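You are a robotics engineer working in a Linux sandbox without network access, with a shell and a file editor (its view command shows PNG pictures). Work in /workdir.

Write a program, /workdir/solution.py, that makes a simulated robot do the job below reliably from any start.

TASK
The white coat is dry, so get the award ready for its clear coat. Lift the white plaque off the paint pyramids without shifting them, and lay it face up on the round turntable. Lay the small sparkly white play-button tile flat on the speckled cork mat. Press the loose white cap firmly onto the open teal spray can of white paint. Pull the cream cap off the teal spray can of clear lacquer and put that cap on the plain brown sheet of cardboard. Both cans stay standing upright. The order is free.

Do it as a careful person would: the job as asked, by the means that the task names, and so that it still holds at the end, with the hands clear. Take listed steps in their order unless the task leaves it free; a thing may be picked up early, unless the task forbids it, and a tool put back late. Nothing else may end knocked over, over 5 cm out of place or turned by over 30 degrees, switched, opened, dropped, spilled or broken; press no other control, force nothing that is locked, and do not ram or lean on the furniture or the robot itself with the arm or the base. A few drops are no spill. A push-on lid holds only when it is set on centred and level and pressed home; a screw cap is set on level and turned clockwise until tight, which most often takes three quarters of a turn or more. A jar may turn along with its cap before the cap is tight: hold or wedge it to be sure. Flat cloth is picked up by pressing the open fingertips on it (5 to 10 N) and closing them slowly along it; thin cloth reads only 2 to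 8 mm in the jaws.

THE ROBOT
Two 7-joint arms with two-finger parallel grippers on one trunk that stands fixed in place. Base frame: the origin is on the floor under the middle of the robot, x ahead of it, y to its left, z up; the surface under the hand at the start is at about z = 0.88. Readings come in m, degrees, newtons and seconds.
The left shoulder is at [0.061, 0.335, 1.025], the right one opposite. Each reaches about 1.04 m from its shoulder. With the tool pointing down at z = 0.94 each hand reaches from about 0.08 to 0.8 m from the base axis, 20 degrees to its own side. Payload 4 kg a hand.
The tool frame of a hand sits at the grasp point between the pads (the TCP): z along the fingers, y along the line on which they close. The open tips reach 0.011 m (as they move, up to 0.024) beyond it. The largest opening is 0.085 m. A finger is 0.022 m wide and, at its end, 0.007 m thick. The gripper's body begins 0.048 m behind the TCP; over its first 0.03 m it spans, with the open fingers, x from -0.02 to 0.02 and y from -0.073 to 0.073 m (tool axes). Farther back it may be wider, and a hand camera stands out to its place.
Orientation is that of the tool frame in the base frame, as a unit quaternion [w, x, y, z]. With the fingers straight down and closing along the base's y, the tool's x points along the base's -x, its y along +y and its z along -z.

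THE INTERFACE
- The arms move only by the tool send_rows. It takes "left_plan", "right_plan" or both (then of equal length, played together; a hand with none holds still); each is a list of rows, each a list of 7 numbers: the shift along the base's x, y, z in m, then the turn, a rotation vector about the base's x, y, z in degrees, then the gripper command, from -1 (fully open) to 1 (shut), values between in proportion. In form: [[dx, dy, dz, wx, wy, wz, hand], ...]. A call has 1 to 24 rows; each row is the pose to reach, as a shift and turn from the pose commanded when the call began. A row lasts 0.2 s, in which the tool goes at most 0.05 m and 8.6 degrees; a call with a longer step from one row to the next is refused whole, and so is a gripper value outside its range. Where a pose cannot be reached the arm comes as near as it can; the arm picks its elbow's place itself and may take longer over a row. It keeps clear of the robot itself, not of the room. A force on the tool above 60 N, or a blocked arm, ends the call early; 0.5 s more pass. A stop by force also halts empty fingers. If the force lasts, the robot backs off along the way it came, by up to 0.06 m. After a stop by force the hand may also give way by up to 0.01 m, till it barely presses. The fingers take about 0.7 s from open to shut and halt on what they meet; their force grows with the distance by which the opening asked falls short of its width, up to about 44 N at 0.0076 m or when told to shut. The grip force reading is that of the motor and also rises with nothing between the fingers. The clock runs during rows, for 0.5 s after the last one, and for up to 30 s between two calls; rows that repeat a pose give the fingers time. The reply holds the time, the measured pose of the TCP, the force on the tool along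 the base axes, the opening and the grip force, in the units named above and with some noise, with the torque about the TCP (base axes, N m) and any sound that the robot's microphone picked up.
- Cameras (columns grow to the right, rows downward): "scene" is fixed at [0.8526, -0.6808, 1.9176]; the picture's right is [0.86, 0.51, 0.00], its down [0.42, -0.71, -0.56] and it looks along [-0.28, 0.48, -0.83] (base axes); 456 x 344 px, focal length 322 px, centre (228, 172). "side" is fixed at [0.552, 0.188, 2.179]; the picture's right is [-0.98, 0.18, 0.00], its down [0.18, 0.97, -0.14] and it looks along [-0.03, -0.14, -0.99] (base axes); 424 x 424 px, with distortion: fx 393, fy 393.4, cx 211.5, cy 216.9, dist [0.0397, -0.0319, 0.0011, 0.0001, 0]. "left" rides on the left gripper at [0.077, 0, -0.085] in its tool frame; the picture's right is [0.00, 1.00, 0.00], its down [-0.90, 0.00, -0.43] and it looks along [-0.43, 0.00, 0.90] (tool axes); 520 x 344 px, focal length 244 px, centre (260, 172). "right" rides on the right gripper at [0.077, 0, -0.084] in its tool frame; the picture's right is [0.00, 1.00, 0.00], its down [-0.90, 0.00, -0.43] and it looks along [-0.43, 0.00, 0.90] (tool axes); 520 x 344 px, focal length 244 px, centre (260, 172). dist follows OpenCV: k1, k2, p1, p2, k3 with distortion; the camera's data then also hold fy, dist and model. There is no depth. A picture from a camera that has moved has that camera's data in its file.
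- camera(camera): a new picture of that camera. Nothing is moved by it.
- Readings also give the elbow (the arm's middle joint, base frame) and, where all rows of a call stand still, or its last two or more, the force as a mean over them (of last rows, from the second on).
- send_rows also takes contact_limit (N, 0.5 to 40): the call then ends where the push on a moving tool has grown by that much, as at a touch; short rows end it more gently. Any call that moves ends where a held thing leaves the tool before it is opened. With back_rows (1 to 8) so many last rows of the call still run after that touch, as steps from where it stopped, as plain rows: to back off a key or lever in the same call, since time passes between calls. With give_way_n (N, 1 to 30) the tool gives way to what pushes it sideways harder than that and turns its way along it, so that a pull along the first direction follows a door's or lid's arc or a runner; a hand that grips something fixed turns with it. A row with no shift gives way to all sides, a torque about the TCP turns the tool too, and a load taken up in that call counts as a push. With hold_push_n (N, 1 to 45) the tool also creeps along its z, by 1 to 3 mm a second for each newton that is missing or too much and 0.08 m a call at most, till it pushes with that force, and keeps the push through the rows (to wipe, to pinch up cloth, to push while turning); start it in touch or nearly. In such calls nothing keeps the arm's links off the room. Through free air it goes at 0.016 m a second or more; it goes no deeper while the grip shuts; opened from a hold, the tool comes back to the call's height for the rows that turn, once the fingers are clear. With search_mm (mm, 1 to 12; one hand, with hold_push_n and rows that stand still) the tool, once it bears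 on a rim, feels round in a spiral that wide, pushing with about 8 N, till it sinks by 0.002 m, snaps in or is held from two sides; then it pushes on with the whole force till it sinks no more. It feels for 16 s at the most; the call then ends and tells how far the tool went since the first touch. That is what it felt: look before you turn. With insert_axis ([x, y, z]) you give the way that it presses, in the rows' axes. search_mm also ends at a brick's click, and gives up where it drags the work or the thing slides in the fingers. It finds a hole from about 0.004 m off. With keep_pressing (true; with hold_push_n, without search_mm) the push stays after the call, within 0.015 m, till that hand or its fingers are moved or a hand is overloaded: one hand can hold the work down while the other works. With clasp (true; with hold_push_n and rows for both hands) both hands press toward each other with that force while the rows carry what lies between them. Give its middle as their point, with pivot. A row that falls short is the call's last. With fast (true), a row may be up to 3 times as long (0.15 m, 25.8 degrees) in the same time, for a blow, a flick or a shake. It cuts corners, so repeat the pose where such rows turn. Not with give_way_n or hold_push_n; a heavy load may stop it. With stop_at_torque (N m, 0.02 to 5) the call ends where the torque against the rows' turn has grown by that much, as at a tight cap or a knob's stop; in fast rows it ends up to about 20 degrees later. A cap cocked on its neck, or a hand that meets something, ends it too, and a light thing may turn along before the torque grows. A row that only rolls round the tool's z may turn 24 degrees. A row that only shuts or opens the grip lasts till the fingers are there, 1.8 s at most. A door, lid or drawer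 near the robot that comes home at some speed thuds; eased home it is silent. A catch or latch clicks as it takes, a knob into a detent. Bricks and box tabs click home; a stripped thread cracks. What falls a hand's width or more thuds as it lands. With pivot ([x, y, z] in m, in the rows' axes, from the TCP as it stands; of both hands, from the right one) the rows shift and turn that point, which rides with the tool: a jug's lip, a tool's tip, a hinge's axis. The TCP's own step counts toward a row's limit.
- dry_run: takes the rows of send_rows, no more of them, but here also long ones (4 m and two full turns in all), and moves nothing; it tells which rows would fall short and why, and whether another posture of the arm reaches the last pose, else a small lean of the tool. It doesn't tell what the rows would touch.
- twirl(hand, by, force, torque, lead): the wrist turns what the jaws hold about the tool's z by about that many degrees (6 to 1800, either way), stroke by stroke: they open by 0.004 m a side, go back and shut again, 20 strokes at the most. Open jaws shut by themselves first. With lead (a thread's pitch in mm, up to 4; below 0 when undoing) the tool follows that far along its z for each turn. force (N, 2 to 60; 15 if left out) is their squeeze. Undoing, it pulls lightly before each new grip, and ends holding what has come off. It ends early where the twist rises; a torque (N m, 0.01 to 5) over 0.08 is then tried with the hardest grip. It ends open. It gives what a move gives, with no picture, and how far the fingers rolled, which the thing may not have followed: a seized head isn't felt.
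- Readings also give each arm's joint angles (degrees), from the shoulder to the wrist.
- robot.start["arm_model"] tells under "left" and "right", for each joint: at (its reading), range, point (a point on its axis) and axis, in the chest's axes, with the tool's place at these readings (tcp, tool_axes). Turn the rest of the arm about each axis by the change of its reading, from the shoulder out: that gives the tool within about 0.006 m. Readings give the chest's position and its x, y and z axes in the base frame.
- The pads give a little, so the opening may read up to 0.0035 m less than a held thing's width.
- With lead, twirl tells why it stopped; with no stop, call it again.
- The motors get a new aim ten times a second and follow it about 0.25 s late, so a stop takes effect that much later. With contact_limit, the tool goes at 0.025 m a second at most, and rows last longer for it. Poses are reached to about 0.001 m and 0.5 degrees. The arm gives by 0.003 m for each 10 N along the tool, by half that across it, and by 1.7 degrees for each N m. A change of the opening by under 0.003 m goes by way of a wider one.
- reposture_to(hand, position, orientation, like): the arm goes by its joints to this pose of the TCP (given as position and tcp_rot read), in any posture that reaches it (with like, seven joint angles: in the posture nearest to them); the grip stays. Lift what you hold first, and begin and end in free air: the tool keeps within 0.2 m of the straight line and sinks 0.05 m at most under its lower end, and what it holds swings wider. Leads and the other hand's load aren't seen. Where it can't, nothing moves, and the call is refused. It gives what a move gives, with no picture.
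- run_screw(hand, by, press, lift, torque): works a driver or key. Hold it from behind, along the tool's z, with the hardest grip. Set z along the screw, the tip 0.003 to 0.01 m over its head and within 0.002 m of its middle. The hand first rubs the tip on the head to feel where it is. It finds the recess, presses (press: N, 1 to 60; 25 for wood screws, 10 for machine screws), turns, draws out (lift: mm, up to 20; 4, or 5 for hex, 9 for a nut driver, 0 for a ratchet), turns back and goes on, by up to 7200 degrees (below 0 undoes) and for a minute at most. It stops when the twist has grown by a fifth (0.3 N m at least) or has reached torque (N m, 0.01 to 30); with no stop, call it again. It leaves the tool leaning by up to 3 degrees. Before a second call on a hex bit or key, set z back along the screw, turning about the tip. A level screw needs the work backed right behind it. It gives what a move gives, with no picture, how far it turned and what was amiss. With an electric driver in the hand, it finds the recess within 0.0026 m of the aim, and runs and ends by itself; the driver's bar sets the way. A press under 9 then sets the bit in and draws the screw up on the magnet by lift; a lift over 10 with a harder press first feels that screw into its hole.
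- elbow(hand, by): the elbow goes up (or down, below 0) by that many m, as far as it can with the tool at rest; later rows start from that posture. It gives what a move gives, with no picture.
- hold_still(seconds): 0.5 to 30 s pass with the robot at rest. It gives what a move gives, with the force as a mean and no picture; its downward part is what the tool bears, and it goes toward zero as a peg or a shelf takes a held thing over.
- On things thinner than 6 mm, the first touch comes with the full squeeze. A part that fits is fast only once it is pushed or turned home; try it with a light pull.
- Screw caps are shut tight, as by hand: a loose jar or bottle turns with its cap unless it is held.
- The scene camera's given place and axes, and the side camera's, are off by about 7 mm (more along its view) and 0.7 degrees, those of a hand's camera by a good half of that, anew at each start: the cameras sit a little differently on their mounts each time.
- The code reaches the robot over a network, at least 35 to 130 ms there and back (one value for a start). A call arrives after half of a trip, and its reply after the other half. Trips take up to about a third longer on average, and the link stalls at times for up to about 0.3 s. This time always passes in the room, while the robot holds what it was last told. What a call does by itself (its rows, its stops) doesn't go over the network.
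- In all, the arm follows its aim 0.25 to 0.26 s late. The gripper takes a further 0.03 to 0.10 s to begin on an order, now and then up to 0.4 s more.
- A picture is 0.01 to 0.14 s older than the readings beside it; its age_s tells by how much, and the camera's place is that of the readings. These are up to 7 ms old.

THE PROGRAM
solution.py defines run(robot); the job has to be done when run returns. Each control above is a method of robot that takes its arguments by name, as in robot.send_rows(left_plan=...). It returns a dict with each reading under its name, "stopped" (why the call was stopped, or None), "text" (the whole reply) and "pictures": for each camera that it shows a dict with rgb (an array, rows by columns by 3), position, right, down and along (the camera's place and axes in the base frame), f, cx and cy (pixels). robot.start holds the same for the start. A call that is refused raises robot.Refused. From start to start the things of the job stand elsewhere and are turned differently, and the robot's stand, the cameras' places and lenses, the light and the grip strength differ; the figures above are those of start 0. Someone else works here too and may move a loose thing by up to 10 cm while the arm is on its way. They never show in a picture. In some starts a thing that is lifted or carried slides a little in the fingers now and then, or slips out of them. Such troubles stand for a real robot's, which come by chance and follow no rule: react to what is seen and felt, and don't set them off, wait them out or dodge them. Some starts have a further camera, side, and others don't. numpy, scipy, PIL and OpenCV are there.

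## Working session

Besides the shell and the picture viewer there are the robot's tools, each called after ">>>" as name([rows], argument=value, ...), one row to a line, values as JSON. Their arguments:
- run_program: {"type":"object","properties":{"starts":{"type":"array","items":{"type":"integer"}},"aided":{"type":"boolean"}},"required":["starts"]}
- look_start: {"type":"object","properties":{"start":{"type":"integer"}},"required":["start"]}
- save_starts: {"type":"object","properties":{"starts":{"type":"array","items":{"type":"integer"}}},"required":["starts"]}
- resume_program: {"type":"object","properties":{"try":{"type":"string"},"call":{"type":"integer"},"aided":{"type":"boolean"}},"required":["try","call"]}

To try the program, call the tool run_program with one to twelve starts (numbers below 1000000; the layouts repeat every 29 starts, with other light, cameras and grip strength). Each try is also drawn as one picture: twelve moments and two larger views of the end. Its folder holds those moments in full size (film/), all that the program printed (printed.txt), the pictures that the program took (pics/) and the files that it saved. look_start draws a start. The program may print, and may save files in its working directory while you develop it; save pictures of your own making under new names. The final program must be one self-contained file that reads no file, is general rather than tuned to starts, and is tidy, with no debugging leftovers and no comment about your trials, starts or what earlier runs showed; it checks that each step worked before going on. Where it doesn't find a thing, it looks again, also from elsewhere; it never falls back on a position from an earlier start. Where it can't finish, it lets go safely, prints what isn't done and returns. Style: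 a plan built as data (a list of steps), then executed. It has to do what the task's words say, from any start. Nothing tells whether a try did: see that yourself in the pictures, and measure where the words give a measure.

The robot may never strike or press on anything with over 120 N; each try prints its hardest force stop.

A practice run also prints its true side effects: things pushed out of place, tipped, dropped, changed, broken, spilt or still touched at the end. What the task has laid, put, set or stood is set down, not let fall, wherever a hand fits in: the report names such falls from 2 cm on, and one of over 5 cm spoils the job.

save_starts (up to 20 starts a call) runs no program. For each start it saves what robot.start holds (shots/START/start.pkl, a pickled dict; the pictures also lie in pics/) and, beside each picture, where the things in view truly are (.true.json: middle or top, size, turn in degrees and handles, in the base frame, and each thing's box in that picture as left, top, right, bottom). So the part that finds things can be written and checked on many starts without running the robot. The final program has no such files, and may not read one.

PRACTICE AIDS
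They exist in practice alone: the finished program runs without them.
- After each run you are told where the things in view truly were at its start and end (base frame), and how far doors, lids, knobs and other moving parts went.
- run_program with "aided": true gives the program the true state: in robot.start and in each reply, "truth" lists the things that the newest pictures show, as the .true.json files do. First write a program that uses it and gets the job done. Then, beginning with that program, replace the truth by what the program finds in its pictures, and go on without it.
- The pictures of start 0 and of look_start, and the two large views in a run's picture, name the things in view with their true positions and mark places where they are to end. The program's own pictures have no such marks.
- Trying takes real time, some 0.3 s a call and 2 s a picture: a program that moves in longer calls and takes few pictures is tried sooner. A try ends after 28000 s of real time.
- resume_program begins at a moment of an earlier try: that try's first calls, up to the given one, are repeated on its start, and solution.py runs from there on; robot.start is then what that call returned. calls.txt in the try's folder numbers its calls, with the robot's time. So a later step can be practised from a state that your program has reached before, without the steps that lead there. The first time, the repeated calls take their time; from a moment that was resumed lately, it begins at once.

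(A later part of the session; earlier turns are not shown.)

```bash
cd /workdir/dev; wc -l *.py; cat p0_head.py p1_arm.py
```

```text
   25 common.py
   20 e1.py
   27 e2.py
   31 e3.py
   23 e4.py
   54 lib0.py
   13 mont.py
   47 p0_head.py
  210 p1_arm.py
   60 p2_things.py
   32 p3_truth.py
  397 p4_job.py
   43 p9_log.py
  982 total
"""Get the award ready for its clear coat.

The hand cameras find the things by their known shapes.  PLAN, at the end of
the file, lists the steps; each is carried out, checked and, if need be, tried
again.  Lengths are in metres, angles in degrees and forces in newtons.
"""
from dataclasses import dataclass, field, replace
from itertools import product

import cv2
import numpy as np
from scipy.spatial.transform import Rotation

TABLE = 0.88
UP = np.array([0.0, 0.0, 1.0])
OPEN = 0.085


class Trouble(Exception):
    """A step has gone wrong; the text tells how."""


def turn(vector):
    """The rotation matrix of a rotation vector in degrees."""
    return Rotation.from_rotvec(vector, degrees=True).as_matrix()


def turn_vector(matrix):
    return Rotation.from_matrix(matrix).as_rotvec(degrees=True)


def wrap(angle, period=360.0):
    return (angle + period / 2) % period - period / 2


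def bearing(vector):
    return float(np.degrees(np.arctan2(vector[1], vector[0])))


def level(angle):
    """The level unit vector with that bearing."""
    return np.array([np.cos(np.radians(angle)), np.sin(np.radians(angle)), 0.0])


def length(vector):
    return float(np.linalg.norm(vector))


# ------------------------------------------------------------------ the arms

@dataclass(frozen=True)
class Pose:
    """A tool pose whose fingers close along a level line.

    The hand camera lies on the side of `heading`, and the fingers lean from
    straight down toward that side by `tilt`.
    """
    at: np.ndarray
    heading: float
    tilt: float

    @property
    def rot(self):
        return turn(UP * self.heading) @ turn([0, -self.tilt, 0]) @ np.diag([1.0, -1.0, -1.0])

    def shifted(self, by):
        return replace(self, at=self.at + by)

    def raised(self, by):
        return self.shifted(UP * by)

    def at_height(self, z):
        return self.raised(z - self.at[2])

    def backed(self, by):
        return self.shifted(-by * self.rot[:, 2])

    def toward(self, other, share):
        return Pose(self.at + share * (other.at - self.at),
                    self.heading + share * (other.heading - self.heading),
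                    self.tilt + share * (other.tilt - self.tilt))


def steps_along(poses, shift, angle):
    """The poses after the first, filled in so that no step is longer than asked."""
    steps = []
    for a, b in zip(poses, poses[1:]):
        turned = np.hypot(b.heading - a.heading, b.tilt - a.tilt)
        count = int(np.ceil(max(length(b.at - a.at) / shift, turned / angle) - 1e-6))
        steps += [a.toward(b, k / count) for k in range(1, count + 1)]
    return steps or [poses[-1]]


def tip_reach(opening):
    """How far the fingertips, which swing on links, stand out beyond the TCP."""
    link = 0.0572
    return 0.0243 - link + np.sqrt(link ** 2 - (opening / 2 - 0.005) ** 2)


class Link:
    """The robot, with its newest readings."""

    def __init__(self, robot):
        self.robot = robot
        self.readings = robot.start

    def call(self, control, **arguments):
        try:
            reply = getattr(self.robot, control)(**arguments)
        except self.robot.Refused as refusal:
            raise Trouble(f"{control} was refused: {refusal}") from refusal
        if "left_position" in reply:
            self.readings = reply
        return reply


class Arm:
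    UPPER, FORE, HAND = 0.4208, 0.3143, 0.3095

    def __init__(self, link, name):
        self.link, self.name = link, name
        self.side = 1 if name == "left" else -1
        self.shoulder = np.array([0.061, 0.335 * self.side, 1.025])
        self.asked_opening = OPEN
        self.load = None
        self.pose = self.measured_pose(near=self.outward(self.position))

    def reading(self, key):
        return np.array(self.link.readings[f"{self.name}_{key}"])

    @property
    def position(self):
        return self.reading("position")

    @property
    def rot(self):
        return Rotation.from_quat(np.roll(self.reading("tcp_rot"), -1)).as_matrix()

    @property
    def opening(self):
        return float(self.reading("opening"))

    def measured_pose(self, near):
        rot = self.rot
        heading = near + wrap(bearing(rot[:, 1]) + 90 - near)
        tilt = np.degrees(np.arctan2(rot[:, 2] @ level(heading), -rot[2, 2]))
        return Pose(self.position, heading, float(tilt))

    def outward(self, point):
        """The bearing of a point from the shoulder."""
        return bearing(point - self.shoulder)

    # What the arm can reach, and the room that it takes.

    def wrist_and_elbow(self, pose):
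        wrist = pose.at - self.HAND * pose.rot[:, 2]
        span = length(wrist - self.shoulder)
        along = (wrist - self.shoulder) / span
        above = UP - along[2] * along
        base = (self.UPPER ** 2 - self.FORE ** 2 + span ** 2) / (2 * span)
        rise = np.sqrt(max(self.UPPER ** 2 - base ** 2, 0.0))
        return wrist, self.shoulder + base * along + rise * above / max(length(above), 1e-6)

    def slack(self, pose):
        """How far inside its reach the arm is at a pose; below 0 outside."""
        wrist, elbow = self.wrist_and_elbow(pose)
        offset = wrist - self.shoulder
        bend = np.degrees(np.arccos(np.clip((wrist - elbow) @ pose.rot[:, 2] / self.FORE, -1, 1)))
        return min(0.726 - length(offset), length(offset) - 0.265,
                   length(offset[:2]) - 0.08, offset[0] + 0.02, (116 - bend) / 200)

    def drawn_in(self, pose):
        """The pose, moved toward the shoulder as far as is needed to reach it."""
        inward = -level(self.outward(pose.at))
        for distance in np.arange(0, 0.3, 0.01):
            if self.slack(pose.shifted(distance * inward)) > 0.005:
                return pose.shifted(distance * inward)
        return pose

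    def balls(self, pose, opening=OPEN):
        """Balls (x, y, z, radius) that cover the hand and the forearm."""
        hand = [(0, 0, -depth, 0.047) for depth in (0.115, 0.15, 0.19, 0.23, 0.27, 0.31)]
        hand.append((0.077, 0, -0.09, 0.03))
        for side in (-1, 1):
            finger = side * (opening / 2 + 0.005)
            hand += [(0, finger, tip_reach(opening) - 0.011, 0.011), (0, finger, -0.015, 0.013),
                     (0, finger, -0.035, 0.018), (0, side * 0.052, -0.062, 0.023),
                     (0, side * 0.018, -0.07, 0.023), (0.055, side * 0.025, -0.16, 0.025)]
        hand = np.array(hand)
        hand[:, :3] = pose.at + hand[:, :3] @ pose.rot.T
        wrist, elbow = self.wrist_and_elbow(pose)
        forearm = [(*(wrist + share * (elbow - wrist)), 0.05) for share in (0.2, 0.4, 0.6)]
        return np.vstack([hand, forearm])

    def balls_now(self):
        """Balls that cover the whole arm as it stands."""
        wrist, elbow = self.wrist_and_elbow(self.pose)[0], self.reading("elbow")
        links = [(*(end + share * (elbow - end)), 0.055)
                 for end in (wrist, self.shoulder) for share in np.linspace(0.15, 1, 6)]
        return np.vstack([self.balls(self.pose, self.opening), links])

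    # Motion.

    def rows(self, poses):
        start, hand = self.pose, 1 - 2 * self.asked_opening / OPEN
        return [[*map(float, pose.at - start.at), *map(float, turn_vector(pose.rot @ start.rot.T)),
                 float(hand)] for pose in poses]

    def can_follow(self, poses):
        steps = steps_along([self.pose, *poses], 0.2, 30)
        reply = self.link.call("dry_run", **{f"{self.name}_plan": self.rows(steps[:24])})
        return f"{self.name} hand would fall short" not in reply

    def send(self, steps, **options):
        reply = self.link.call("send_rows", **{f"{self.name}_plan": self.rows(steps)}, **options)
        self.pose = steps[-1]
        if reply["stopped"]:
            self.pose = self.measured_pose(near=self.pose.heading)
        return reply

    def go(self, *poses, step=0.048, angle=8.0):
        """Move through free air."""
        steps = steps_along([self.pose, *poses], step, angle)
        for first in range(0, len(steps), 20):
            reply = self.send(steps[first:first + 20])
            if reply["stopped"]:
                raise Trouble(f"the {self.name} hand was stopped: {reply['stopped']}")
            if length(self.position - self.pose.at) > 0.012:
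                self.pose = self.measured_pose(near=self.pose.heading)
                raise Trouble(f"the {self.name} hand did not get where it was sent")

    def trim(self, goal):
        """Go to a near pose, and take out what the reading shows to be left over."""
        self.go(goal, step=0.015)
        if length(self.position - goal.at) > 0.0012:
            self.pose = replace(self.pose, at=self.position)
            self.go(goal)

    def feel(self, goal, force, step=0.004):
        """Creep toward a pose till the push grows by `force`; gives (touched, sounds)."""
        steps, sounds = steps_along([self.pose, goal], step, 1.0), ""
        for first in range(0, len(steps), 24):
            reply = self.send(steps[first:first + 24], contact_limit=force)
            sounds += str(reply.get("heard", ""))
            if reply["stopped"]:
                return True, sounds
        return False, sounds

    def set_opening(self, opening):
        self.asked_opening = opening
        self.send([self.pose] * 2)

    def push(self):
        """The upward force on the tool at rest."""
        self.link.call("hold_still", seconds=0.6)
        return float(self.reading("force")[2])
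```

```bash
cd /workdir/dev; cat p2_things.py p3_truth.py p9_log.py common.py mont.py
```

```text
# ---------------------------------------------------------------- the things

@dataclass
class Thing:
    """A rounded prism: a box of half sizes `half`, grown sideways by `radius`."""
    name: str
    half: tuple
    radius: float
    height: float
    foot: np.ndarray = None
    rot: np.ndarray = field(default_factory=lambda: np.eye(3))
    capped: bool = False

    @property
    def yaw(self):
        return bearing(self.rot[:, 0])

    @property
    def lean(self):
        return float(np.degrees(np.arccos(np.clip(self.rot[2, 2], -1, 1))))

    @property
    def top(self):
        return self.foot[2] + self.height

    def point(self, x=0.0, y=0.0, z=0.0):
        return self.foot + self.rot @ [x, y, z]

    def distance(self, points):
        local = (points - self.foot) @ self.rot
        beside = np.linalg.norm(np.maximum(np.abs(local[:, :2]) - self.half, 0), axis=1) - self.radius
        beyond = np.maximum(local[:, 2] - self.height, -local[:, 2])
        outside = np.hypot(np.maximum(beside, 0), np.maximum(beyond, 0))
        return outside + np.minimum(np.maximum(beside, beyond), 0)

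    def balls(self):
        """Balls (x, y, z, radius) on the corners and edges, for a thing that is carried."""
        outline = [np.add(np.multiply(self.half, side), self.radius * np.array(side) / length(side))
                   for side in product((-1, 0, 1), repeat=2) if any(side)]
        return np.array([(*self.point(x, y, z), 0.002) for x, y in outline for z in (0, self.height)])


CAN_RIM = 0.156
PYRAMID_HEIGHT = 0.047
WINDOW_MIDDLE, WINDOW_HALF = 0.029, (0.028, 0.0405)


def the_things():
    return {thing.name: thing for thing in (
        Thing("turntable", (0, 0), 0.12, 0.029),
        Thing("plaque", (0.089, 0.073), 0, 0.019),
        Thing("mat", (0.115, 0.11), 0, 0.005),
        Thing("cardboard", (0.104, 0.1), 0, 0.001),
        Thing("tile", (0.045, 0.0325), 0, 0.006),
        Thing("white can", (0, 0), 0.033, 0.206),
        Thing("lacquer can", (0, 0), 0.033, 0.206, capped=True),
        Thing("white cap", (0, 0), 0.0315, 0.05),
        Thing("cream cap", (0, 0), 0.0315, 0.05))}


NAMES={'painted plaque':'plaque','turntable plate':'turntable','opal play button':'tile','cork mat':'mat','white paint spray can':'white can','lacquer spray can':'lacquer can','cardboard scrap':'cardboard'}
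class Eyes:
    def __init__(s,link,arms,things):
        s.link,s.arms,s.things=link,arms,things; s.seen=[]; s.seen.append(link.robot.start['truth'])
    def take(s,arm,thing=None):
        s.link.tag=thing.name if thing else None
        o=s.link.call('camera',camera=arm.name); s.seen.append(o['truth']); return o['truth']
    def apply(s,truth,thing):
        best=None
        for t in truth:
            if NAMES.get(t['name'])==thing.name: best=t if (best is None or 'centre' in t) else best
            elif t['name']=='spray can cap' and thing.name.endswith('cap') and (t['centre'][1]>-0.05)==(thing.name=='white cap'): best=t
        if best is None: return False
        c=np.array(best.get('centre',best.get('top')),float)
        if thing.name=='turntable': c[2]=TABLE
        elif 'foot_top_z' in best: c[2]-=best['size'][2]/2
        else: c[2]=TABLE
        if abs(c[2]-TABLE)<0.0016: c[2]=TABLE
        thing.foot=c; thing.rot=turn(UP*(best.get('yaw',0)+(90 if thing.name=='plaque' else 0)))
        return True
    def find_all(s):
        for truth in s.seen:
            for th in s.things.values():
                if th.name!='cream cap': s.apply(truth,th)
    def look(s,arm,thing):
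        return s.apply(s.take(arm,thing),thing) or s.search(arm,thing)
    def search(s,arm,thing):
        s.link.tag=None
        return any(s.apply(s.link.call('camera',camera=c)['truth'],thing) for c in ('side','scene')) or True
    def look_in_hand(s,arm,thing):
        return s.apply(s.take(arm,thing),thing)

# ---- development logging
import pickle, sys, traceback, time
_LOG=[]; _TXT=open('trace.txt','w')
_call=Link.call
def _logged(self,control,**a):
    who=[]; f=sys._getframe(1)
    while f and len(who)<6:
        if f.f_code.co_name not in('send','run','_run','<genexpr>','<lambda>','<listcomp>') and f.f_code.co_filename==_logged.__code__.co_filename: who.append(f.f_code.co_name)
        f=f.f_back
    who='<'.join(who)
    r=_call(self,control,**a); R=self.readings
    if control=='camera':
        p=dict(r['pictures'][a['camera']]); p['png']=cv2.imencode('.png',p.pop('rgb')[...,::-1])[1]
        _LOG.append(dict(cam=a['camera'],pic=p,truth=r.get('truth'),read={k:v for k,v in R.items() if k not in('pictures','truth','text')},who=who,tag=getattr(self,'tag',None)))
        mv=''
        for t in r.get('truth') or []:
            k=t['name']+('W' if t['name']=='spray can cap' and t['centre'][1]>-0.05 else '')
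            if 'centre' in t and 'size' in t and k!='paint pyramid':
                old=_POS.get(k); _POS[k]=t['centre']
                if old and length(np.subtract(old,t['centre']))>0.0015: mv+=f" [{k} {old}->{t['centre']} yaw {t['yaw']} tilt {t['tilt']}]"
        print(f"#{len(_LOG)-1} camera {a['camera']} {who} {getattr(self,'tag',None)}{mv}",file=_TXT)
    elif control=='dry_run':
        if 'short' in r['text']: print('   dry',who,r['text'][:200],file=_TXT)
    else:
        for h in ('left','right'):
            if f'{h}_plan' in a or a.get('hand')==h or control=='hold_still':
                n=len(a.get(f'{h}_plan',[]))
                print(f"{R['time']:6.1f} {h[0].upper()} {who} n{n} p{R[h+'_position']} F{R[h+'_force']} T{R[h+'_wrist_torque']} op{R[h+'_opening']} J{[int(j) for j in R[h+'_joint angles']]} {r.get('heard') or ''} {(r['stopped'] or '')[:150]}",file=_TXT)
    _TXT.flush()
    return r
_POS={}
Link.call=_logged
_run=run
def run(robot):
    for c,p in robot.start['pictures'].items():
        p=dict(p); p['png']=cv2.imencode('.png',p.pop('rgb')[...,::-1])[1]
        _LOG.append(dict(cam=c,pic=p,truth=robot.start.get('truth'),read={k:v for k,v in robot.start.items() if k not in('pictures','truth','text')},who='start',tag=None))
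    try: _run(robot)
    except Exception:
        traceback.print_exc(file=_TXT); print(traceback.format_exc()[-400:])
    finally:
        _TXT.close(); pickle.dump(_LOG,open('log.pkl','wb'))
import json,pickle,numpy as np,glob,os
def load(n):
    s=pickle.load(open(f'/workdir/shots/{n}/start.pkl','rb'))
    T={}
    for f in sorted(glob.glob(f'/workdir/shots/{n}/pics/*.true.json')):
        for t in json.load(open(f))['things']:
            k=t['name']
            if k=='paint pyramid':
                T.setdefault(k,{})[tuple(t['centre'])]=t
            else: T[k]=t
    return s,T
import cv2
def loadpic(f):
    c=json.load(open(f[:-4]+'.json')); c={k:(np.array(v) if isinstance(v,list) else v) for k,v in c.items()}
    c['rgb']=cv2.imread(f)[...,::-1].copy(); return c
def proj(c,P):
    d=np.asarray(P,float)-c['position']; z=d@c['along']; x=d@c['right']/z; y=d@c['down']/z
    if c.get('dist') is not None:
        k1,k2,p1,p2,k3=c['dist']; r2=x*x+y*y; k=1+r2*(k1+r2*(k2+r2*k3))
        x,y=x*k+2*p1*x*y+p2*(r2+2*x*x),y*k+p1*(r2+2*y*y)+2*p2*x*y
    return np.stack([c['f']*x+c['cx'],c.get('fy',c['f'])*y+c['cy']],-1)
def ortho(c,x0,x1,y0,y1,z,res=0.0005):
    X,Y=np.meshgrid(np.arange(x0,x1,res),np.arange(y0,y1,res),indexing='ij')
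    uv=proj(c,np.stack([X,Y,np.full_like(X,z)],-1)).astype(np.float32)
    return cv2.remap(c['rgb'],uv[...,0]-0.5,uv[...,1]-0.5,cv2.INTER_CUBIC)
import sys,cv2,glob,numpy as np,os
def mont(files,out,cols=3,scale=1.0):
    ims=[]
    for f in files:
        im=cv2.imread(f); im=cv2.resize(im,None,fx=scale,fy=scale,interpolation=cv2.INTER_CUBIC)
        cv2.putText(im,os.path.basename(f)[:-4],(5,18),0,0.55,(0,255,255),1,cv2.LINE_AA); ims.append(im)
    H=max(i.shape[0] for i in ims); W=max(i.shape[1] for i in ims)
    rows=(len(ims)+cols-1)//cols
    m=np.zeros((rows*H,cols*W,3),np.uint8)
    for k,i in enumerate(ims): m[k//cols*H:k//cols*H+i.shape[0],k%cols*W:k%cols*W+i.shape[1]]=i
    cv2.imwrite(out,m)
if __name__=='__main__':
    mont(sys.argv[3:],'/workdir/dev/m.png',int(sys.argv[1]),float(sys.argv[2]))
```

```bash
cd /workdir/dev; cat p4_job.py
```

```text
# ------------------------------------------------------------------- the job

@dataclass
class Grasp:
    """A way to take a thing: `place` gives the tool pose for the thing as it lies."""
    place: callable
    width: float
    cost: float
    opening: float = OPEN


@dataclass
class Load:
    """A held thing, with its foot and axes in the tool frame."""
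    thing: Thing
    foot: np.ndarray
    rot: np.ndarray
    width: float

    def carried_to(self, at, rot):
        return replace(self.thing, foot=at + rot @ self.foot, rot=rot @ self.rot)


class Job:
    CRUISE = TABLE + 0.255
    HOVER = 0.10

    def __init__(self, robot):
        self.link = Link(robot)
        self.arms = {name: Arm(self.link, name) for name in ("left", "right")}
        self.things = the_things()
        self.fixtures = []
        self.eyes = Eyes(self.link, self.arms, self.things)

    # Finding a way.

    def clearance(self, arm, pose, apart_from=(), opening=OPEN):
        """The least gap between the arm at a pose, with its load, and all else."""
        balls = arm.balls(pose, opening)
        if arm.load:
            balls = np.vstack([balls, arm.load.carried_to(pose.at, pose.rot).balls()])
            apart_from = (*apart_from, arm.load.thing)
        gaps = [1.0]
        for thing in (*self.things.values(), *self.fixtures):
            in_the_way = thing.foot is not None and thing.top > TABLE + 0.012
            if in_the_way and not any(thing is other for other in apart_from):
                gaps.append(np.min(thing.distance(balls[:, :3]) - balls[:, 3]))
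        for other in self.arms.values():
            if other is not arm:
                others = other.balls_now()
                apart = np.linalg.norm(balls[:, None, :3] - others[None, :, :3], axis=2)
                gaps.append(np.min(apart - balls[:, None, 3] - others[None, :, 3]) + 0.01)
        return float(min(gaps))

    def strain(self, arm, poses, apart_from=(), opening=OPEN):
        """A cost for working at these poses: low in easy reach and with room around."""
        slack = min(arm.slack(pose) for pose in poses)
        if slack < 0:
            return np.inf
        gap = min(self.clearance(arm, pose, apart_from, opening) for pose in poses)
        if gap < 0.004:
            return np.inf
        askew = max(abs(pose.heading - arm.outward(pose.at)) for pose in poses)
        return 25 * max(0.04 - slack, 0) + 60 * max(0.035 - gap, 0) + (askew / 110) ** 2

    def routes(self, arm, goal, low):
        """Ways to a pose, best first: low ones for a load, else over all that stands."""
        start = arm.pose
        across = np.cross(UP, level(bearing(goal.at - start.at)))
        lowest = max(start.at[2], goal.at[2])
        heights = [max(lowest, self.CRUISE) + more for more in (0, 0.04, 0.08)]
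        if low:
            heights = [z for z in lowest + np.array([0, 0.02, 0.05]) if z < heights[0]] + heights
        if length((goal.at - start.at)[:2]) < 0.04 and abs(goal.heading - start.heading) < 15:
            yield [goal]
        for z, bend, back in product(heights, (0, 0.06, -0.06, 0.12, -0.12, 0.18, -0.18), (0, 0.1)):
            out = start.backed(back)
            up, down = arm.drawn_in(out.at_height(max(z, out.at[2]))), arm.drawn_in(goal.at_height(z))
            yield [out, up, arm.drawn_in(up.toward(down, 0.5).shifted(bend * across)), down, goal]

    def route(self, arm, goal, then=(), low=False):
        """A clear way to a pose from which the arm can go on through `then`, or None."""
        opening = arm.opening
        ends = [(pose.at, self.clearance(arm, pose, opening=opening)) for pose in (arm.pose, goal)]

        def clear(pose):
            needed = min([0.03] + [gap - 0.003 + 0.1 * length(pose.at - at) for at, gap in ends])
            return arm.slack(pose) > -0.006 and self.clearance(arm, pose, opening=opening) > needed

        asked = 0
        for way in self.routes(arm, goal, low):
            if all(map(clear, steps_along([arm.pose, *way], 0.025, 10))):
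                if arm.can_follow([*way, *then]):
                    return way
                asked += 1
                if asked == 2:
                    break
        return None

    def travel(self, arm, options, low=False):
        """Go to the first pose of the cheapest option (cost, poses, tag) that has a way."""
        options = sorted((option for option in options if np.isfinite(option[0])),
                         key=lambda option: option[0])
        for _, poses, tag in options[:4] + options[4:60:4]:
            way = self.route(arm, poses[0], poses[1:], low)
            if way:
                arm.go(*way, step=0.03 if arm.load else 0.048, angle=6.0 if arm.load else 8.0)
                return tag
        raise Trouble(f"the {arm.name} hand finds no way to where it is needed")

    def park(self, arm):
        """Take the hand up to its own side, clear of the work."""
        rest = Pose(np.array([0.3, 0.6 * arm.side, TABLE + 0.33]), 45.0 * arm.side, 15.0)
        if length(arm.pose.at - rest.at) > 0.01:
            self.travel(arm, [(0, [rest], None)])

    # Looking.

    def survey(self):
        for (x, y, heading, tilt) in ((0.42, 0.25, -95, 8), (0.42, 0.2, -10, 22),
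                                      (0.52, 0.24, -5, 42), (0.47, 0.46, 30, 25)):
            for arm in self.arms.values():
                arm.go(Pose(np.array([x, y * arm.side, TABLE + (0.32 if tilt < 10 else 0.37)]),
                            float(heading * arm.side), float(tilt)))
                self.eyes.take(arm)
        self.eyes.find_all()
        plaque = self.things["plaque"]
        self.fixtures.append(Thing("pyramids", (0.08, 0.065), 0.02, PYRAMID_HEIGHT,
                                   plaque.foot - UP * PYRAMID_HEIGHT, plaque.rot))

    def look(self, arm, thing):
        """Look at a thing from where the hand is; gives how far it lies from where it was."""
        before = thing.point(*thing.half)
        if not self.eyes.look(arm, thing):
            self.search(arm, thing)
            return np.inf
        return length(thing.point(*thing.half) - before)

    def search(self, arm, thing):
        if not self.eyes.search(arm, thing):
            raise Trouble(f"the {thing.name} is not to be found")

    # Taking and setting down.

    def take(self, arm, thing, grasps, apart_from=()):
        """Close the hand on a thing, looking again at each stage of the way in."""
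        apart_from = (thing, *apart_from)
        for _ in range(5):
            options = []
            for grasp in grasps():
                pose = grasp.place()
                poses = [pose.backed(self.HOVER), pose]
                if pose.tilt > 55:
                    poses.insert(0, arm.drawn_in(replace(poses[0].at_height(self.CRUISE), tilt=50.0)))
                cost = grasp.cost + self.strain(arm, poses, apart_from, grasp.opening)
                options.append((cost, poses, (grasp, pose.tilt > 55)))
            grasp, from_the_side = self.travel(arm, options)
            arm.asked_opening = grasp.opening
            if self.look(arm, thing) > 0.02:
                continue
            if from_the_side:
                arm.go(grasp.place().backed(self.HOVER))
                if self.look(arm, thing) > 0.02:
                    continue
            arm.go(grasp.place().backed(0.06))
            if self.look(arm, thing) < 0.008 and self.close_on(arm, thing, grasp):
                return
            arm.go(arm.pose.backed(0.05))
        raise Trouble(f"the {arm.name} hand gets no hold of the {thing.name}")

    def close_on(self, arm, thing, grasp):
        pose = grasp.place()
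        arm.go(pose.backed(0.045))
        touched, _ = arm.feel(pose, 5.0, step=0.005)
        if not touched or length(arm.position - pose.at) < 0.004:
            arm.trim(pose)
            self.eyes.take(arm, thing)
            arm.set_opening(min(grasp.width + 0.004, arm.opening))
            arm.set_opening(0.0)
            if abs(arm.opening - grasp.width) < 0.005:
                arm.load = Load(thing, arm.rot.T @ (thing.foot - arm.position),
                                arm.rot.T @ thing.rot, arm.opening)
                return True
            arm.set_opening(grasp.opening)
        arm.go(pose.backed(0.06), step=0.02)
        return False

    def check_load(self, arm):
        """Make sure that the load is still held, and see how it sits in the fingers."""
        load = arm.load
        if abs(arm.opening - load.width) > 0.006:
            raise Trouble(f"the {load.thing.name} has slipped from the fingers")
        self.follow_load(arm)
        if self.eyes.look_in_hand(arm, load.thing):
            load.foot = arm.rot.T @ (load.thing.foot - arm.position)
            load.rot = arm.rot.T @ load.thing.rot

    @staticmethod
    def follow_load(arm):
        carried = arm.load.carried_to(arm.position, arm.rot)
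        arm.load.thing.foot, arm.load.thing.rot = carried.foot, carried.rot

    @staticmethod
    def holding_at(arm, foot, heading):
        """The pose with that heading that puts the load's foot at a point."""
        pose = Pose(np.zeros(3), heading, arm.pose.tilt)
        return pose.shifted(foot - pose.rot @ arm.load.foot)

    def carry(self, arm, target, spots, above, headings, apart_from=()):
        """Carry the load to `above` over one of the spots (cost, function giving the point)."""
        for _ in range(4):
            options = []
            for (cost, spot), heading in product(spots, headings):
                pose = self.holding_at(arm, spot(), heading)
                poses = [pose.raised(above), pose]
                cost += self.strain(arm, poses, (target, *apart_from))
                options.append((cost + abs(heading - arm.pose.heading) / 70, poses, spot))
            spot = self.travel(arm, options, low=True)
            self.check_load(arm)
            if self.look(arm, target) < 0.02:
                return spot
        raise Trouble(f"the {arm.load.thing.name} cannot be brought to the {target.name}")

    def set_down(self, arm, foot):
        """Lower the load till it rests with its foot at about that point, and let go."""
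        pose = self.holding_at(arm, foot, arm.pose.heading)
        arm.go(pose.raised(0.012), step=0.02)
        touched, _ = arm.feel(pose.raised(-0.012), 5.0, step=0.002)
        if not touched:
            raise Trouble(f"the {arm.load.thing.name} finds nothing to rest on")
        self.let_go(arm)

    def let_go(self, arm):
        """Open the fingers, and draw the hand back from what it held."""
        self.follow_load(arm)
        width, arm.load = arm.load.width, None
        arm.set_opening(min(width + 0.022, OPEN))
        arm.go(arm.pose.backed(0.04), step=0.015)
        arm.asked_opening = OPEN
        arm.go(arm.drawn_in(arm.pose.backed(self.HOVER - 0.04)))

    def headings(self, arm, point, spread=120, step=15):
        return [arm.outward(point) + off for off in range(-spread, spread + 1, step)]

    # Grasps.

    def plaque_grasps(self, arm, plaque):
        """One finger goes into the window, the other outside the bar beside it."""
        width = plaque.half[1] - WINDOW_HALF[1]
        bars = [(0.0, plaque.half[0] - width / 2, 0.0, 90)]
        bars += [(1.5, WINDOW_MIDDLE, side * (plaque.half[1] - width / 2), 0) for side in (-1, 1)]

        def place(x, y, facing, tilt):
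            depth = tip_reach(width) * np.cos(np.radians(tilt)) + 0.011 * np.sin(np.radians(tilt))
            at = plaque.point(x, y, depth + 0.002)
            pose = Pose(at, arm.outward(at) + wrap(plaque.yaw + facing - arm.outward(at)), tilt)
            return pose.shifted(-0.012 * np.sin(np.radians(tilt)) * level(pose.heading))

        return [Grasp(lambda way=(x, y, facing + flip, tilt): place(*way), width,
                      cost + tilt / 30, opening=width + 0.024)
                for (cost, x, y, facing), flip, tilt in product(bars, (0, 180), (0, 8, 16, 24))]

    def tile_grasps(self, arm, tile):
        width = 2 * tile.half[1]

        def place(flip):
            at = tile.point(z=tip_reach(width) + 0.0008)
            return Pose(at, arm.outward(at) + wrap(tile.yaw + flip - arm.outward(at)), 0.0)

        return [Grasp(lambda flip=flip: place(flip), width, 0.0) for flip in (0, 180)]

    def round_grasps(self, arm, thing, height, tilts, width):
        """Across a cap or a can, from any side; `tilts` holds pairs of cost and tilt."""
        return [Grasp(lambda way=(heading, tilt): Pose(thing.point(z=height), *way), width, cost)
                for (cost, tilt), heading in product(tilts, self.headings(arm, thing.foot))]

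    def take_can(self, arm, can):
        tilts = [(0.0, 78.0), (0.3, 72.0), (0.3, 84.0)]
        self.take(arm, can, lambda: self.round_grasps(arm, can, 0.088, tilts, 2 * can.radius))

    # The steps.

    def lay(self, arm, thing, target, spots, lift, headings):
        """Lift the load straight up, set it down on the target, and see that it lies there."""
        arm.go(arm.pose.raised(lift), step=0.008)
        self.check_load(arm)
        spots = [(cost, lambda x=x, y=y: target.point(x, y, target.height)) for cost, x, y in spots]
        spot = self.carry(arm, target, spots, 0.03, headings, self.fixtures)
        self.set_down(arm, spot())
        self.look(arm, thing)

    def lay_plaque(self, hand, thing, target):
        arm, plaque, turntable = self.arms[hand], self.things[thing], self.things[target]
        self.take(arm, plaque, lambda: self.plaque_grasps(arm, plaque), (turntable, *self.fixtures))
        headings = [arm.pose.heading + off for off in range(-60, 61, 15)]
        self.lay(arm, plaque, turntable, [(0, 0, 0)], 0.025, headings)

    def lay_tile(self, hand, thing, target):
        arm, tile, mat = self.arms[hand], self.things[thing], self.things[target]
        self.take(arm, tile, lambda: self.tile_grasps(arm, tile))
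        spots = [(20 * np.hypot(x, y), x, y) for x, y in product((-0.03, 0, 0.03), repeat=2)]
        self.lay(arm, tile, mat, spots, 0.03, self.headings(arm, mat.foot, 90, 30))

    def press_cap_on(self, hand, thing, target):
        arm, cap, can = self.arms[hand], self.things[thing], self.things[target]
        grip, above = 0.036, 0.06

        def tilts():
            for tilt in (8.0, 16.0, 24.0, 32.0, 40.0, 48.0):
                over = Pose(can.point(z=CAN_RIM + above + grip), arm.outward(can.foot), tilt)
                if arm.slack(over) > 0:
                    yield tilt / 40 + 25 * max(0.06 - arm.slack(over), 0), tilt

        self.take(arm, cap, lambda: self.round_grasps(arm, cap, grip, list(tilts()), 2 * cap.radius))
        arm.go(arm.pose.raised(0.03), step=0.01)
        self.check_load(arm)
        headings = self.headings(arm, can.foot, 45)
        self.carry(arm, can, [(0, lambda: can.point(z=CAN_RIM) - 0.06 * level(arm.outward(can.foot)))],
                   above, headings)
        seat = self.holding_at(arm, can.point(z=CAN_RIM), arm.pose.heading)
        arm.go(seat.raised(above), step=0.02)
        self.check_load(arm)
        seat = self.holding_at(arm, can.point(z=CAN_RIM), arm.pose.heading)
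        arm.trim(seat.raised(0.03))
        arm.go(seat.raised(0.012), step=0.006)
        _, sounds = arm.feel(seat.raised(-0.022), 22.0, step=0.002)
        if "snap" not in sounds:
            raise Trouble("the cap does not snap on")
        can.capped = True
        self.let_go(arm)
        self.look(arm, can)

    def shift_can(self, arm, can, foot):
        """Carry a can, just clear of the table, to another place, turned as it was."""
        self.take_can(arm, can)
        arm.go(arm.pose.raised(0.008), step=0.004)
        self.check_load(arm)
        arm.go(self.holding_at(arm, foot + UP * 0.008, arm.pose.heading), step=0.015)
        self.check_load(arm)
        self.set_down(arm, foot)
        self.look(arm, can)

    def pull_cap_off(self, hand, thing, source, target):
        arm, cap = self.arms[hand], self.things[thing]
        can, sheet = self.things[source], self.things[target]
        holder = next(other for other in self.arms.values() if other is not arm)
        home = None
        beyond = length((can.foot - holder.shoulder)[:2]) - 1.005
        if beyond > 0:
            home = can.foot.copy()
            self.shift_can(arm, can, home - (beyond + 0.02) * level(holder.outward(home)))
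        self.park(arm)
        self.take_can(holder, can)
        cap.foot = can.point(z=CAN_RIM)
        tilts = [(abs(tilt - 30) / 30, float(tilt)) for tilt in (14, 22, 30, 38, 46)]
        self.take(arm, cap, lambda: self.round_grasps(arm, cap, 0.033, tilts, 2 * cap.radius), (can,))
        arm.go(arm.pose.raised(0.024), step=0.003)
        arm.go(arm.drawn_in(arm.pose.raised(0.045)), step=0.012)
        can.capped = False
        self.check_load(arm)
        self.let_go(holder)
        self.park(holder)
        spots = [(20 * np.hypot(x, y), x, y) for x, y in product((-0.03, 0, 0.03), repeat=2)]
        self.lay(arm, cap, sheet, spots, 0.0, self.headings(arm, sheet.foot))
        if home is not None:
            self.shift_can(arm, can, home)


PLAN = [
    {"do": Job.lay_plaque, "hand": "right", "thing": "plaque", "target": "turntable"},
    {"do": Job.press_cap_on, "hand": "left", "thing": "white cap", "target": "white can"},
    {"do": Job.lay_tile, "hand": "left", "thing": "tile", "target": "mat"},
    {"do": Job.pull_cap_off, "hand": "right", "thing": "cream cap", "source": "lacquer can",
     "target": "cardboard"},
]


def run(robot):
    job = Job(robot)
    job.survey()
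    for step in PLAN:
        arguments = {key: value for key, value in step.items() if key != "do"}
        try:
            step["do"](job, **arguments)
        except Trouble as trouble:
            print("trouble:", step["thing"], trouble)
            arm = job.arms[step["hand"]]
            job.eyes.take(arm)
            job.link.call("hold_still", seconds=1.0)
            job.eyes.take(arm)
            for arm in job.arms.values():
                arm.load = None
                arm.set_opening(OPEN)
                arm.go(arm.drawn_in(arm.pose.backed(0.08)))
                job.park(arm)
        job.park(job.arms[step["hand"]])
```

```bash
cd /workdir; ls runs; for s in 8 23 26 28; do echo == $s; tail -n 14 runs/008_start$s/trace.txt | cut -c1-260; done; echo == 15;  grep -n "tile" runs/008_start15/trace.txt | cut -c1-260 | tail -n 8
```

```text
003_start0
004_start0
005_start1
005_start5
006_start12
006_start2
006_start3
006_start9
007_start0
007_start12
007_start7
007_start9
008_start14
008_start15
008_start17
008_start23
008_start26
008_start28
008_start3
008_start36
008_start41
008_start8
== 8
<run_path>.Trouble: the right hand finds no way to where it is needed

During handling of the above exception, another exception occurred:

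Traceback (most recent call last):
  File "solution.py", line 785, in run
    try: _run(robot)
         ~~~~^^^^^^^
  File "solution.py", line 744, in run
    arm.go(arm.drawn_in(arm.pose.backed(0.08)))
    ~~~~~~^^^^^^^^^^^^^^^^^^^^^^^^^^^^^^^^^^^^^
  File "solution.py", line 230, in go
    raise Trouble(f"the {self.name} hand did not get where it was sent")
<run_path>.Trouble: the right hand did not get where it was sent
== 23
<run_path>.Trouble: the right hand finds no way to where it is needed

During handling of the above exception, another exception occurred:

Traceback (most recent call last):
  File "solution.py", line 785, in run
    try: _run(robot)
         ~~~~^^^^^^^
  File "solution.py", line 744, in run
    arm.go(arm.drawn_in(arm.pose.backed(0.08)))
    ~~~~~~^^^^^^^^^^^^^^^^^^^^^^^^^^^^^^^^^^^^^
  File "solution.py", line 230, in go
    raise Trouble(f"the {self.name} hand did not get where it was sent")
<run_path>.Trouble: the right hand did not get where it was sent
== 26
<run_path>.Trouble: the right hand finds no way to where it is needed

During handling of the above exception, another exception occurred:

Traceback (most recent call last):
  File "solution.py", line 785, in run
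    try: _run(robot)
         ~~~~^^^^^^^
  File "solution.py", line 744, in run
    arm.go(arm.drawn_in(arm.pose.backed(0.08)))
    ~~~~~~^^^^^^^^^^^^^^^^^^^^^^^^^^^^^^^^^^^^^
  File "solution.py", line 230, in go
    raise Trouble(f"the {self.name} hand did not get where it was sent")
<run_path>.Trouble: the right hand did not get where it was sent
== 28
<run_path>.Trouble: the right hand did not get where it was sent

During handling of the above exception, another exception occurred:

Traceback (most recent call last):
  File "solution.py", line 785, in run
    try: _run(robot)
         ~~~~^^^^^^^
  File "solution.py", line 744, in run
    arm.go(arm.drawn_in(arm.pose.backed(0.08)))
    ~~~~~~^^^^^^^^^^^^^^^^^^^^^^^^^^^^^^^^^^^^^
  File "solution.py", line 230, in go
    raise Trouble(f"the {self.name} hand did not get where it was sent")
<run_path>.Trouble: the right hand did not get where it was sent
== 15
70:  88.9 L go<close_on<take<lay_tile n1 p[0.3281, 0.0528, 0.9421] F[-0.1, 0.6, 0.0] T[0.03, 0.0, 0.01] op0.0853 J[37, 17, -11, 106, 4, 56, 51]  
71:  91.3 L feel<close_on<take<lay_tile n9 p[0.3277, 0.0526, 0.8974] F[-0.8, 0.0, -0.1] T[-0.01, 0.03, 0.02] op0.0853 J[37, 21, -11, 110, 5, 48, 49]  
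72:  92.1 L go<trim<close_on<take<lay_tile n1 p[0.3277, 0.0527, 0.8977] F[-0.2, -0.7, 0.6] T[-0.02, -0.02, 0.0] op0.0853 J[37, 21, -11, 110, 5, 48, 49]  
73:#27 camera left take<close_on<take<lay_tile tile
74:  93.3 L set_opening<close_on<take<lay_tile n2 p[0.3278, 0.0527, 0.8978] F[0.3, 0.6, 0.3] T[0.0, -0.04, -0.02] op0.0691 J[37, 21, -11, 110, 5, 48, 49]  
75:  94.5 L set_opening<close_on<take<lay_tile n2 p[0.3278, 0.0526, 0.8982] F[-0.7, -0.2, 0.6] T[0.0, -0.01, 0.0] op0.0648 J[37, 21, -11, 110, 5, 48, 49]  
76:  95.9 L go<lay<lay_tile n4 p[0.3282, 0.0527, 0.9278] F[-0.6, 0.1, -0.4] T[-0.03, -0.06, -0.01] op0.0648 J[36, 19, -11, 107, 4, 53, 50]  
77:#28 camera left take<look_in_hand<check_load<lay<lay_tile tile [opal play button [0.328, 0.053, 0.883]->[0.328, 0.053, 0.913] yaw 79.0 tilt 0]
```

```bash
cd /workdir; ls shots/0 shots/0/pics; cat shots/0/pics/000_right.true.json | head -c 3000; echo; cat shots/0/pics/000_right.json
```

```text
shots/0:
pics
start.pkl

shots/0/pics:
000_left.json
000_left.png
000_left.true.json
000_right.json
000_right.png
000_right.true.json
000_scene.json
000_scene.png
000_scene.true.json
000_side.json
000_side.png
000_side.true.json
{"time_s": 0.0, "things": [{"name": "painted plaque", "centre": [0.589, -0.023, 0.936], "size": [0.146, 0.178, 0.019], "yaw": -90.0, "tilt": 0, "foot_top_z": [0.927, 0.946], "box": [275, 208, 374, 296]}, {"name": "turntable", "top": [0.46, -0.25, 0.909], "size": [0.17, 0.17], "yaw": -90.0}, {"name": "opal play button", "centre": [0.39, 0.07, 0.883], "size": [0.09, 0.065, 0.006], "yaw": -90.0, "tilt": 0, "foot_top_z": [0.88, 0.886], "box": [353, 113, 420, 154]}, {"name": "cork mat", "top": [0.437, 0.451, 0.885], "size": [0.22, 0.21], "yaw": 84.0}, {"name": "white paint spray can", "centre": [0.705, 0.265,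 0.97], "size": [0.066, 0.066, 0.181], "yaw": -105.0, "tilt": 0, "foot_top_z": [0.88, 1.061], "box": [427, 268, 483, 306]}, {"name": "lacquer spray can", "centre": [0.848, -0.271, 0.97], "size": [0.066, 0.066, 0.181], "yaw": 62.0, "tilt": 0, "foot_top_z": [0.88, 1.061], "box": [176, 309, 212, 344]}, {"name": "cardboard scrap", "centre": [0.433, -0.489, 0.881], "size": [0.208, 0.2, 0.001], "yaw": 158.0, "tilt": 0, "foot_top_z": [0.88, 0.881], "box": [0, 81, 111, 218]}, {"name": "turntable plate", "centre": [0.46, -0.25, 0.902], "handles": [[0.34, -0.25, 0.903]], "moves": "turns", "axis": [0.0, 0.0, 1.0], "pivot": [0.46, -0.25, 0.9], "now": 0.0, "shut_open": [0.0, 360.0], "box": [105, 101, 257, 238]}, {"name": "paint pyramid", "centre": [0.543, -0.085, 0.903], "size": [0.06, 0.063, 0.047], "yaw": -79.0, "tilt": 0, "foot_top_z": [0.88, 0.927], "box": [265, 197, 296, 222]}, {"name": "spray can cap", "centre": [0.44, 0.2, 0.905], "size": [0.063, 0.063, 0.05], "yaw": -90.0, "tilt": 0, "foot_top_z": [0.88, 0.93], "box": [435, 145, 503, 195]}, {"name": "paint pyramid", "centre": [0.526, 0.02, 0.903], "size": [0.06, 0.063, 0.047], "yaw": -91.0, "tilt": 0, "foot_top_z": [0.88, 0.927], "box": [324, 191, 360, 209]}, {"name": "paint pyramid", "centre": [0.667, -0.084, 0.903], "size": [0.06, 0.063, 0.047], "yaw": -82.0, "tilt": 0, "foot_top_z": [0.88, 0.927], "box": [265, 260, 276, 271]}, {"name": "white paint nozzle", "centre": [0.705, 0.265, 1.072], "handles": [[0.705, 0.265, 1.078]], "moves": "slides", "axis": [0.0, 0.0, -1.0], "now": -0.0, "shut_open": [0.0, 0.003]}, {"name": "used tape loop", "centre": [0.621, -0.284, 0.888], "size": [0.04, 0.042, 0.016], "yaw": -95.0, "tilt": 0, "foot_top_z": [0.88, 0.896], "box": [167, 237, 190, 257]}, {"name": "paint pyramid", "centre": [0.648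, 0.03, 0.903], "size": [0.06, 0.063, 0.047], "yaw": -52.0, "tilt": 0, "foot_top_z": [0.88, 0.927], "box": [320, 260, 340, 270]}]}
{"position": [0.2773, -0.1267, 1.2572], "right": [0.0008, 1.0, -0.0006], "down": [0.902, -0.0005, 0.4319], "along": [0.4319, -0.0009, -0.902], "f": 243.9, "cx": 260.0, "cy": 172.0, "age_s": 0.035}
```

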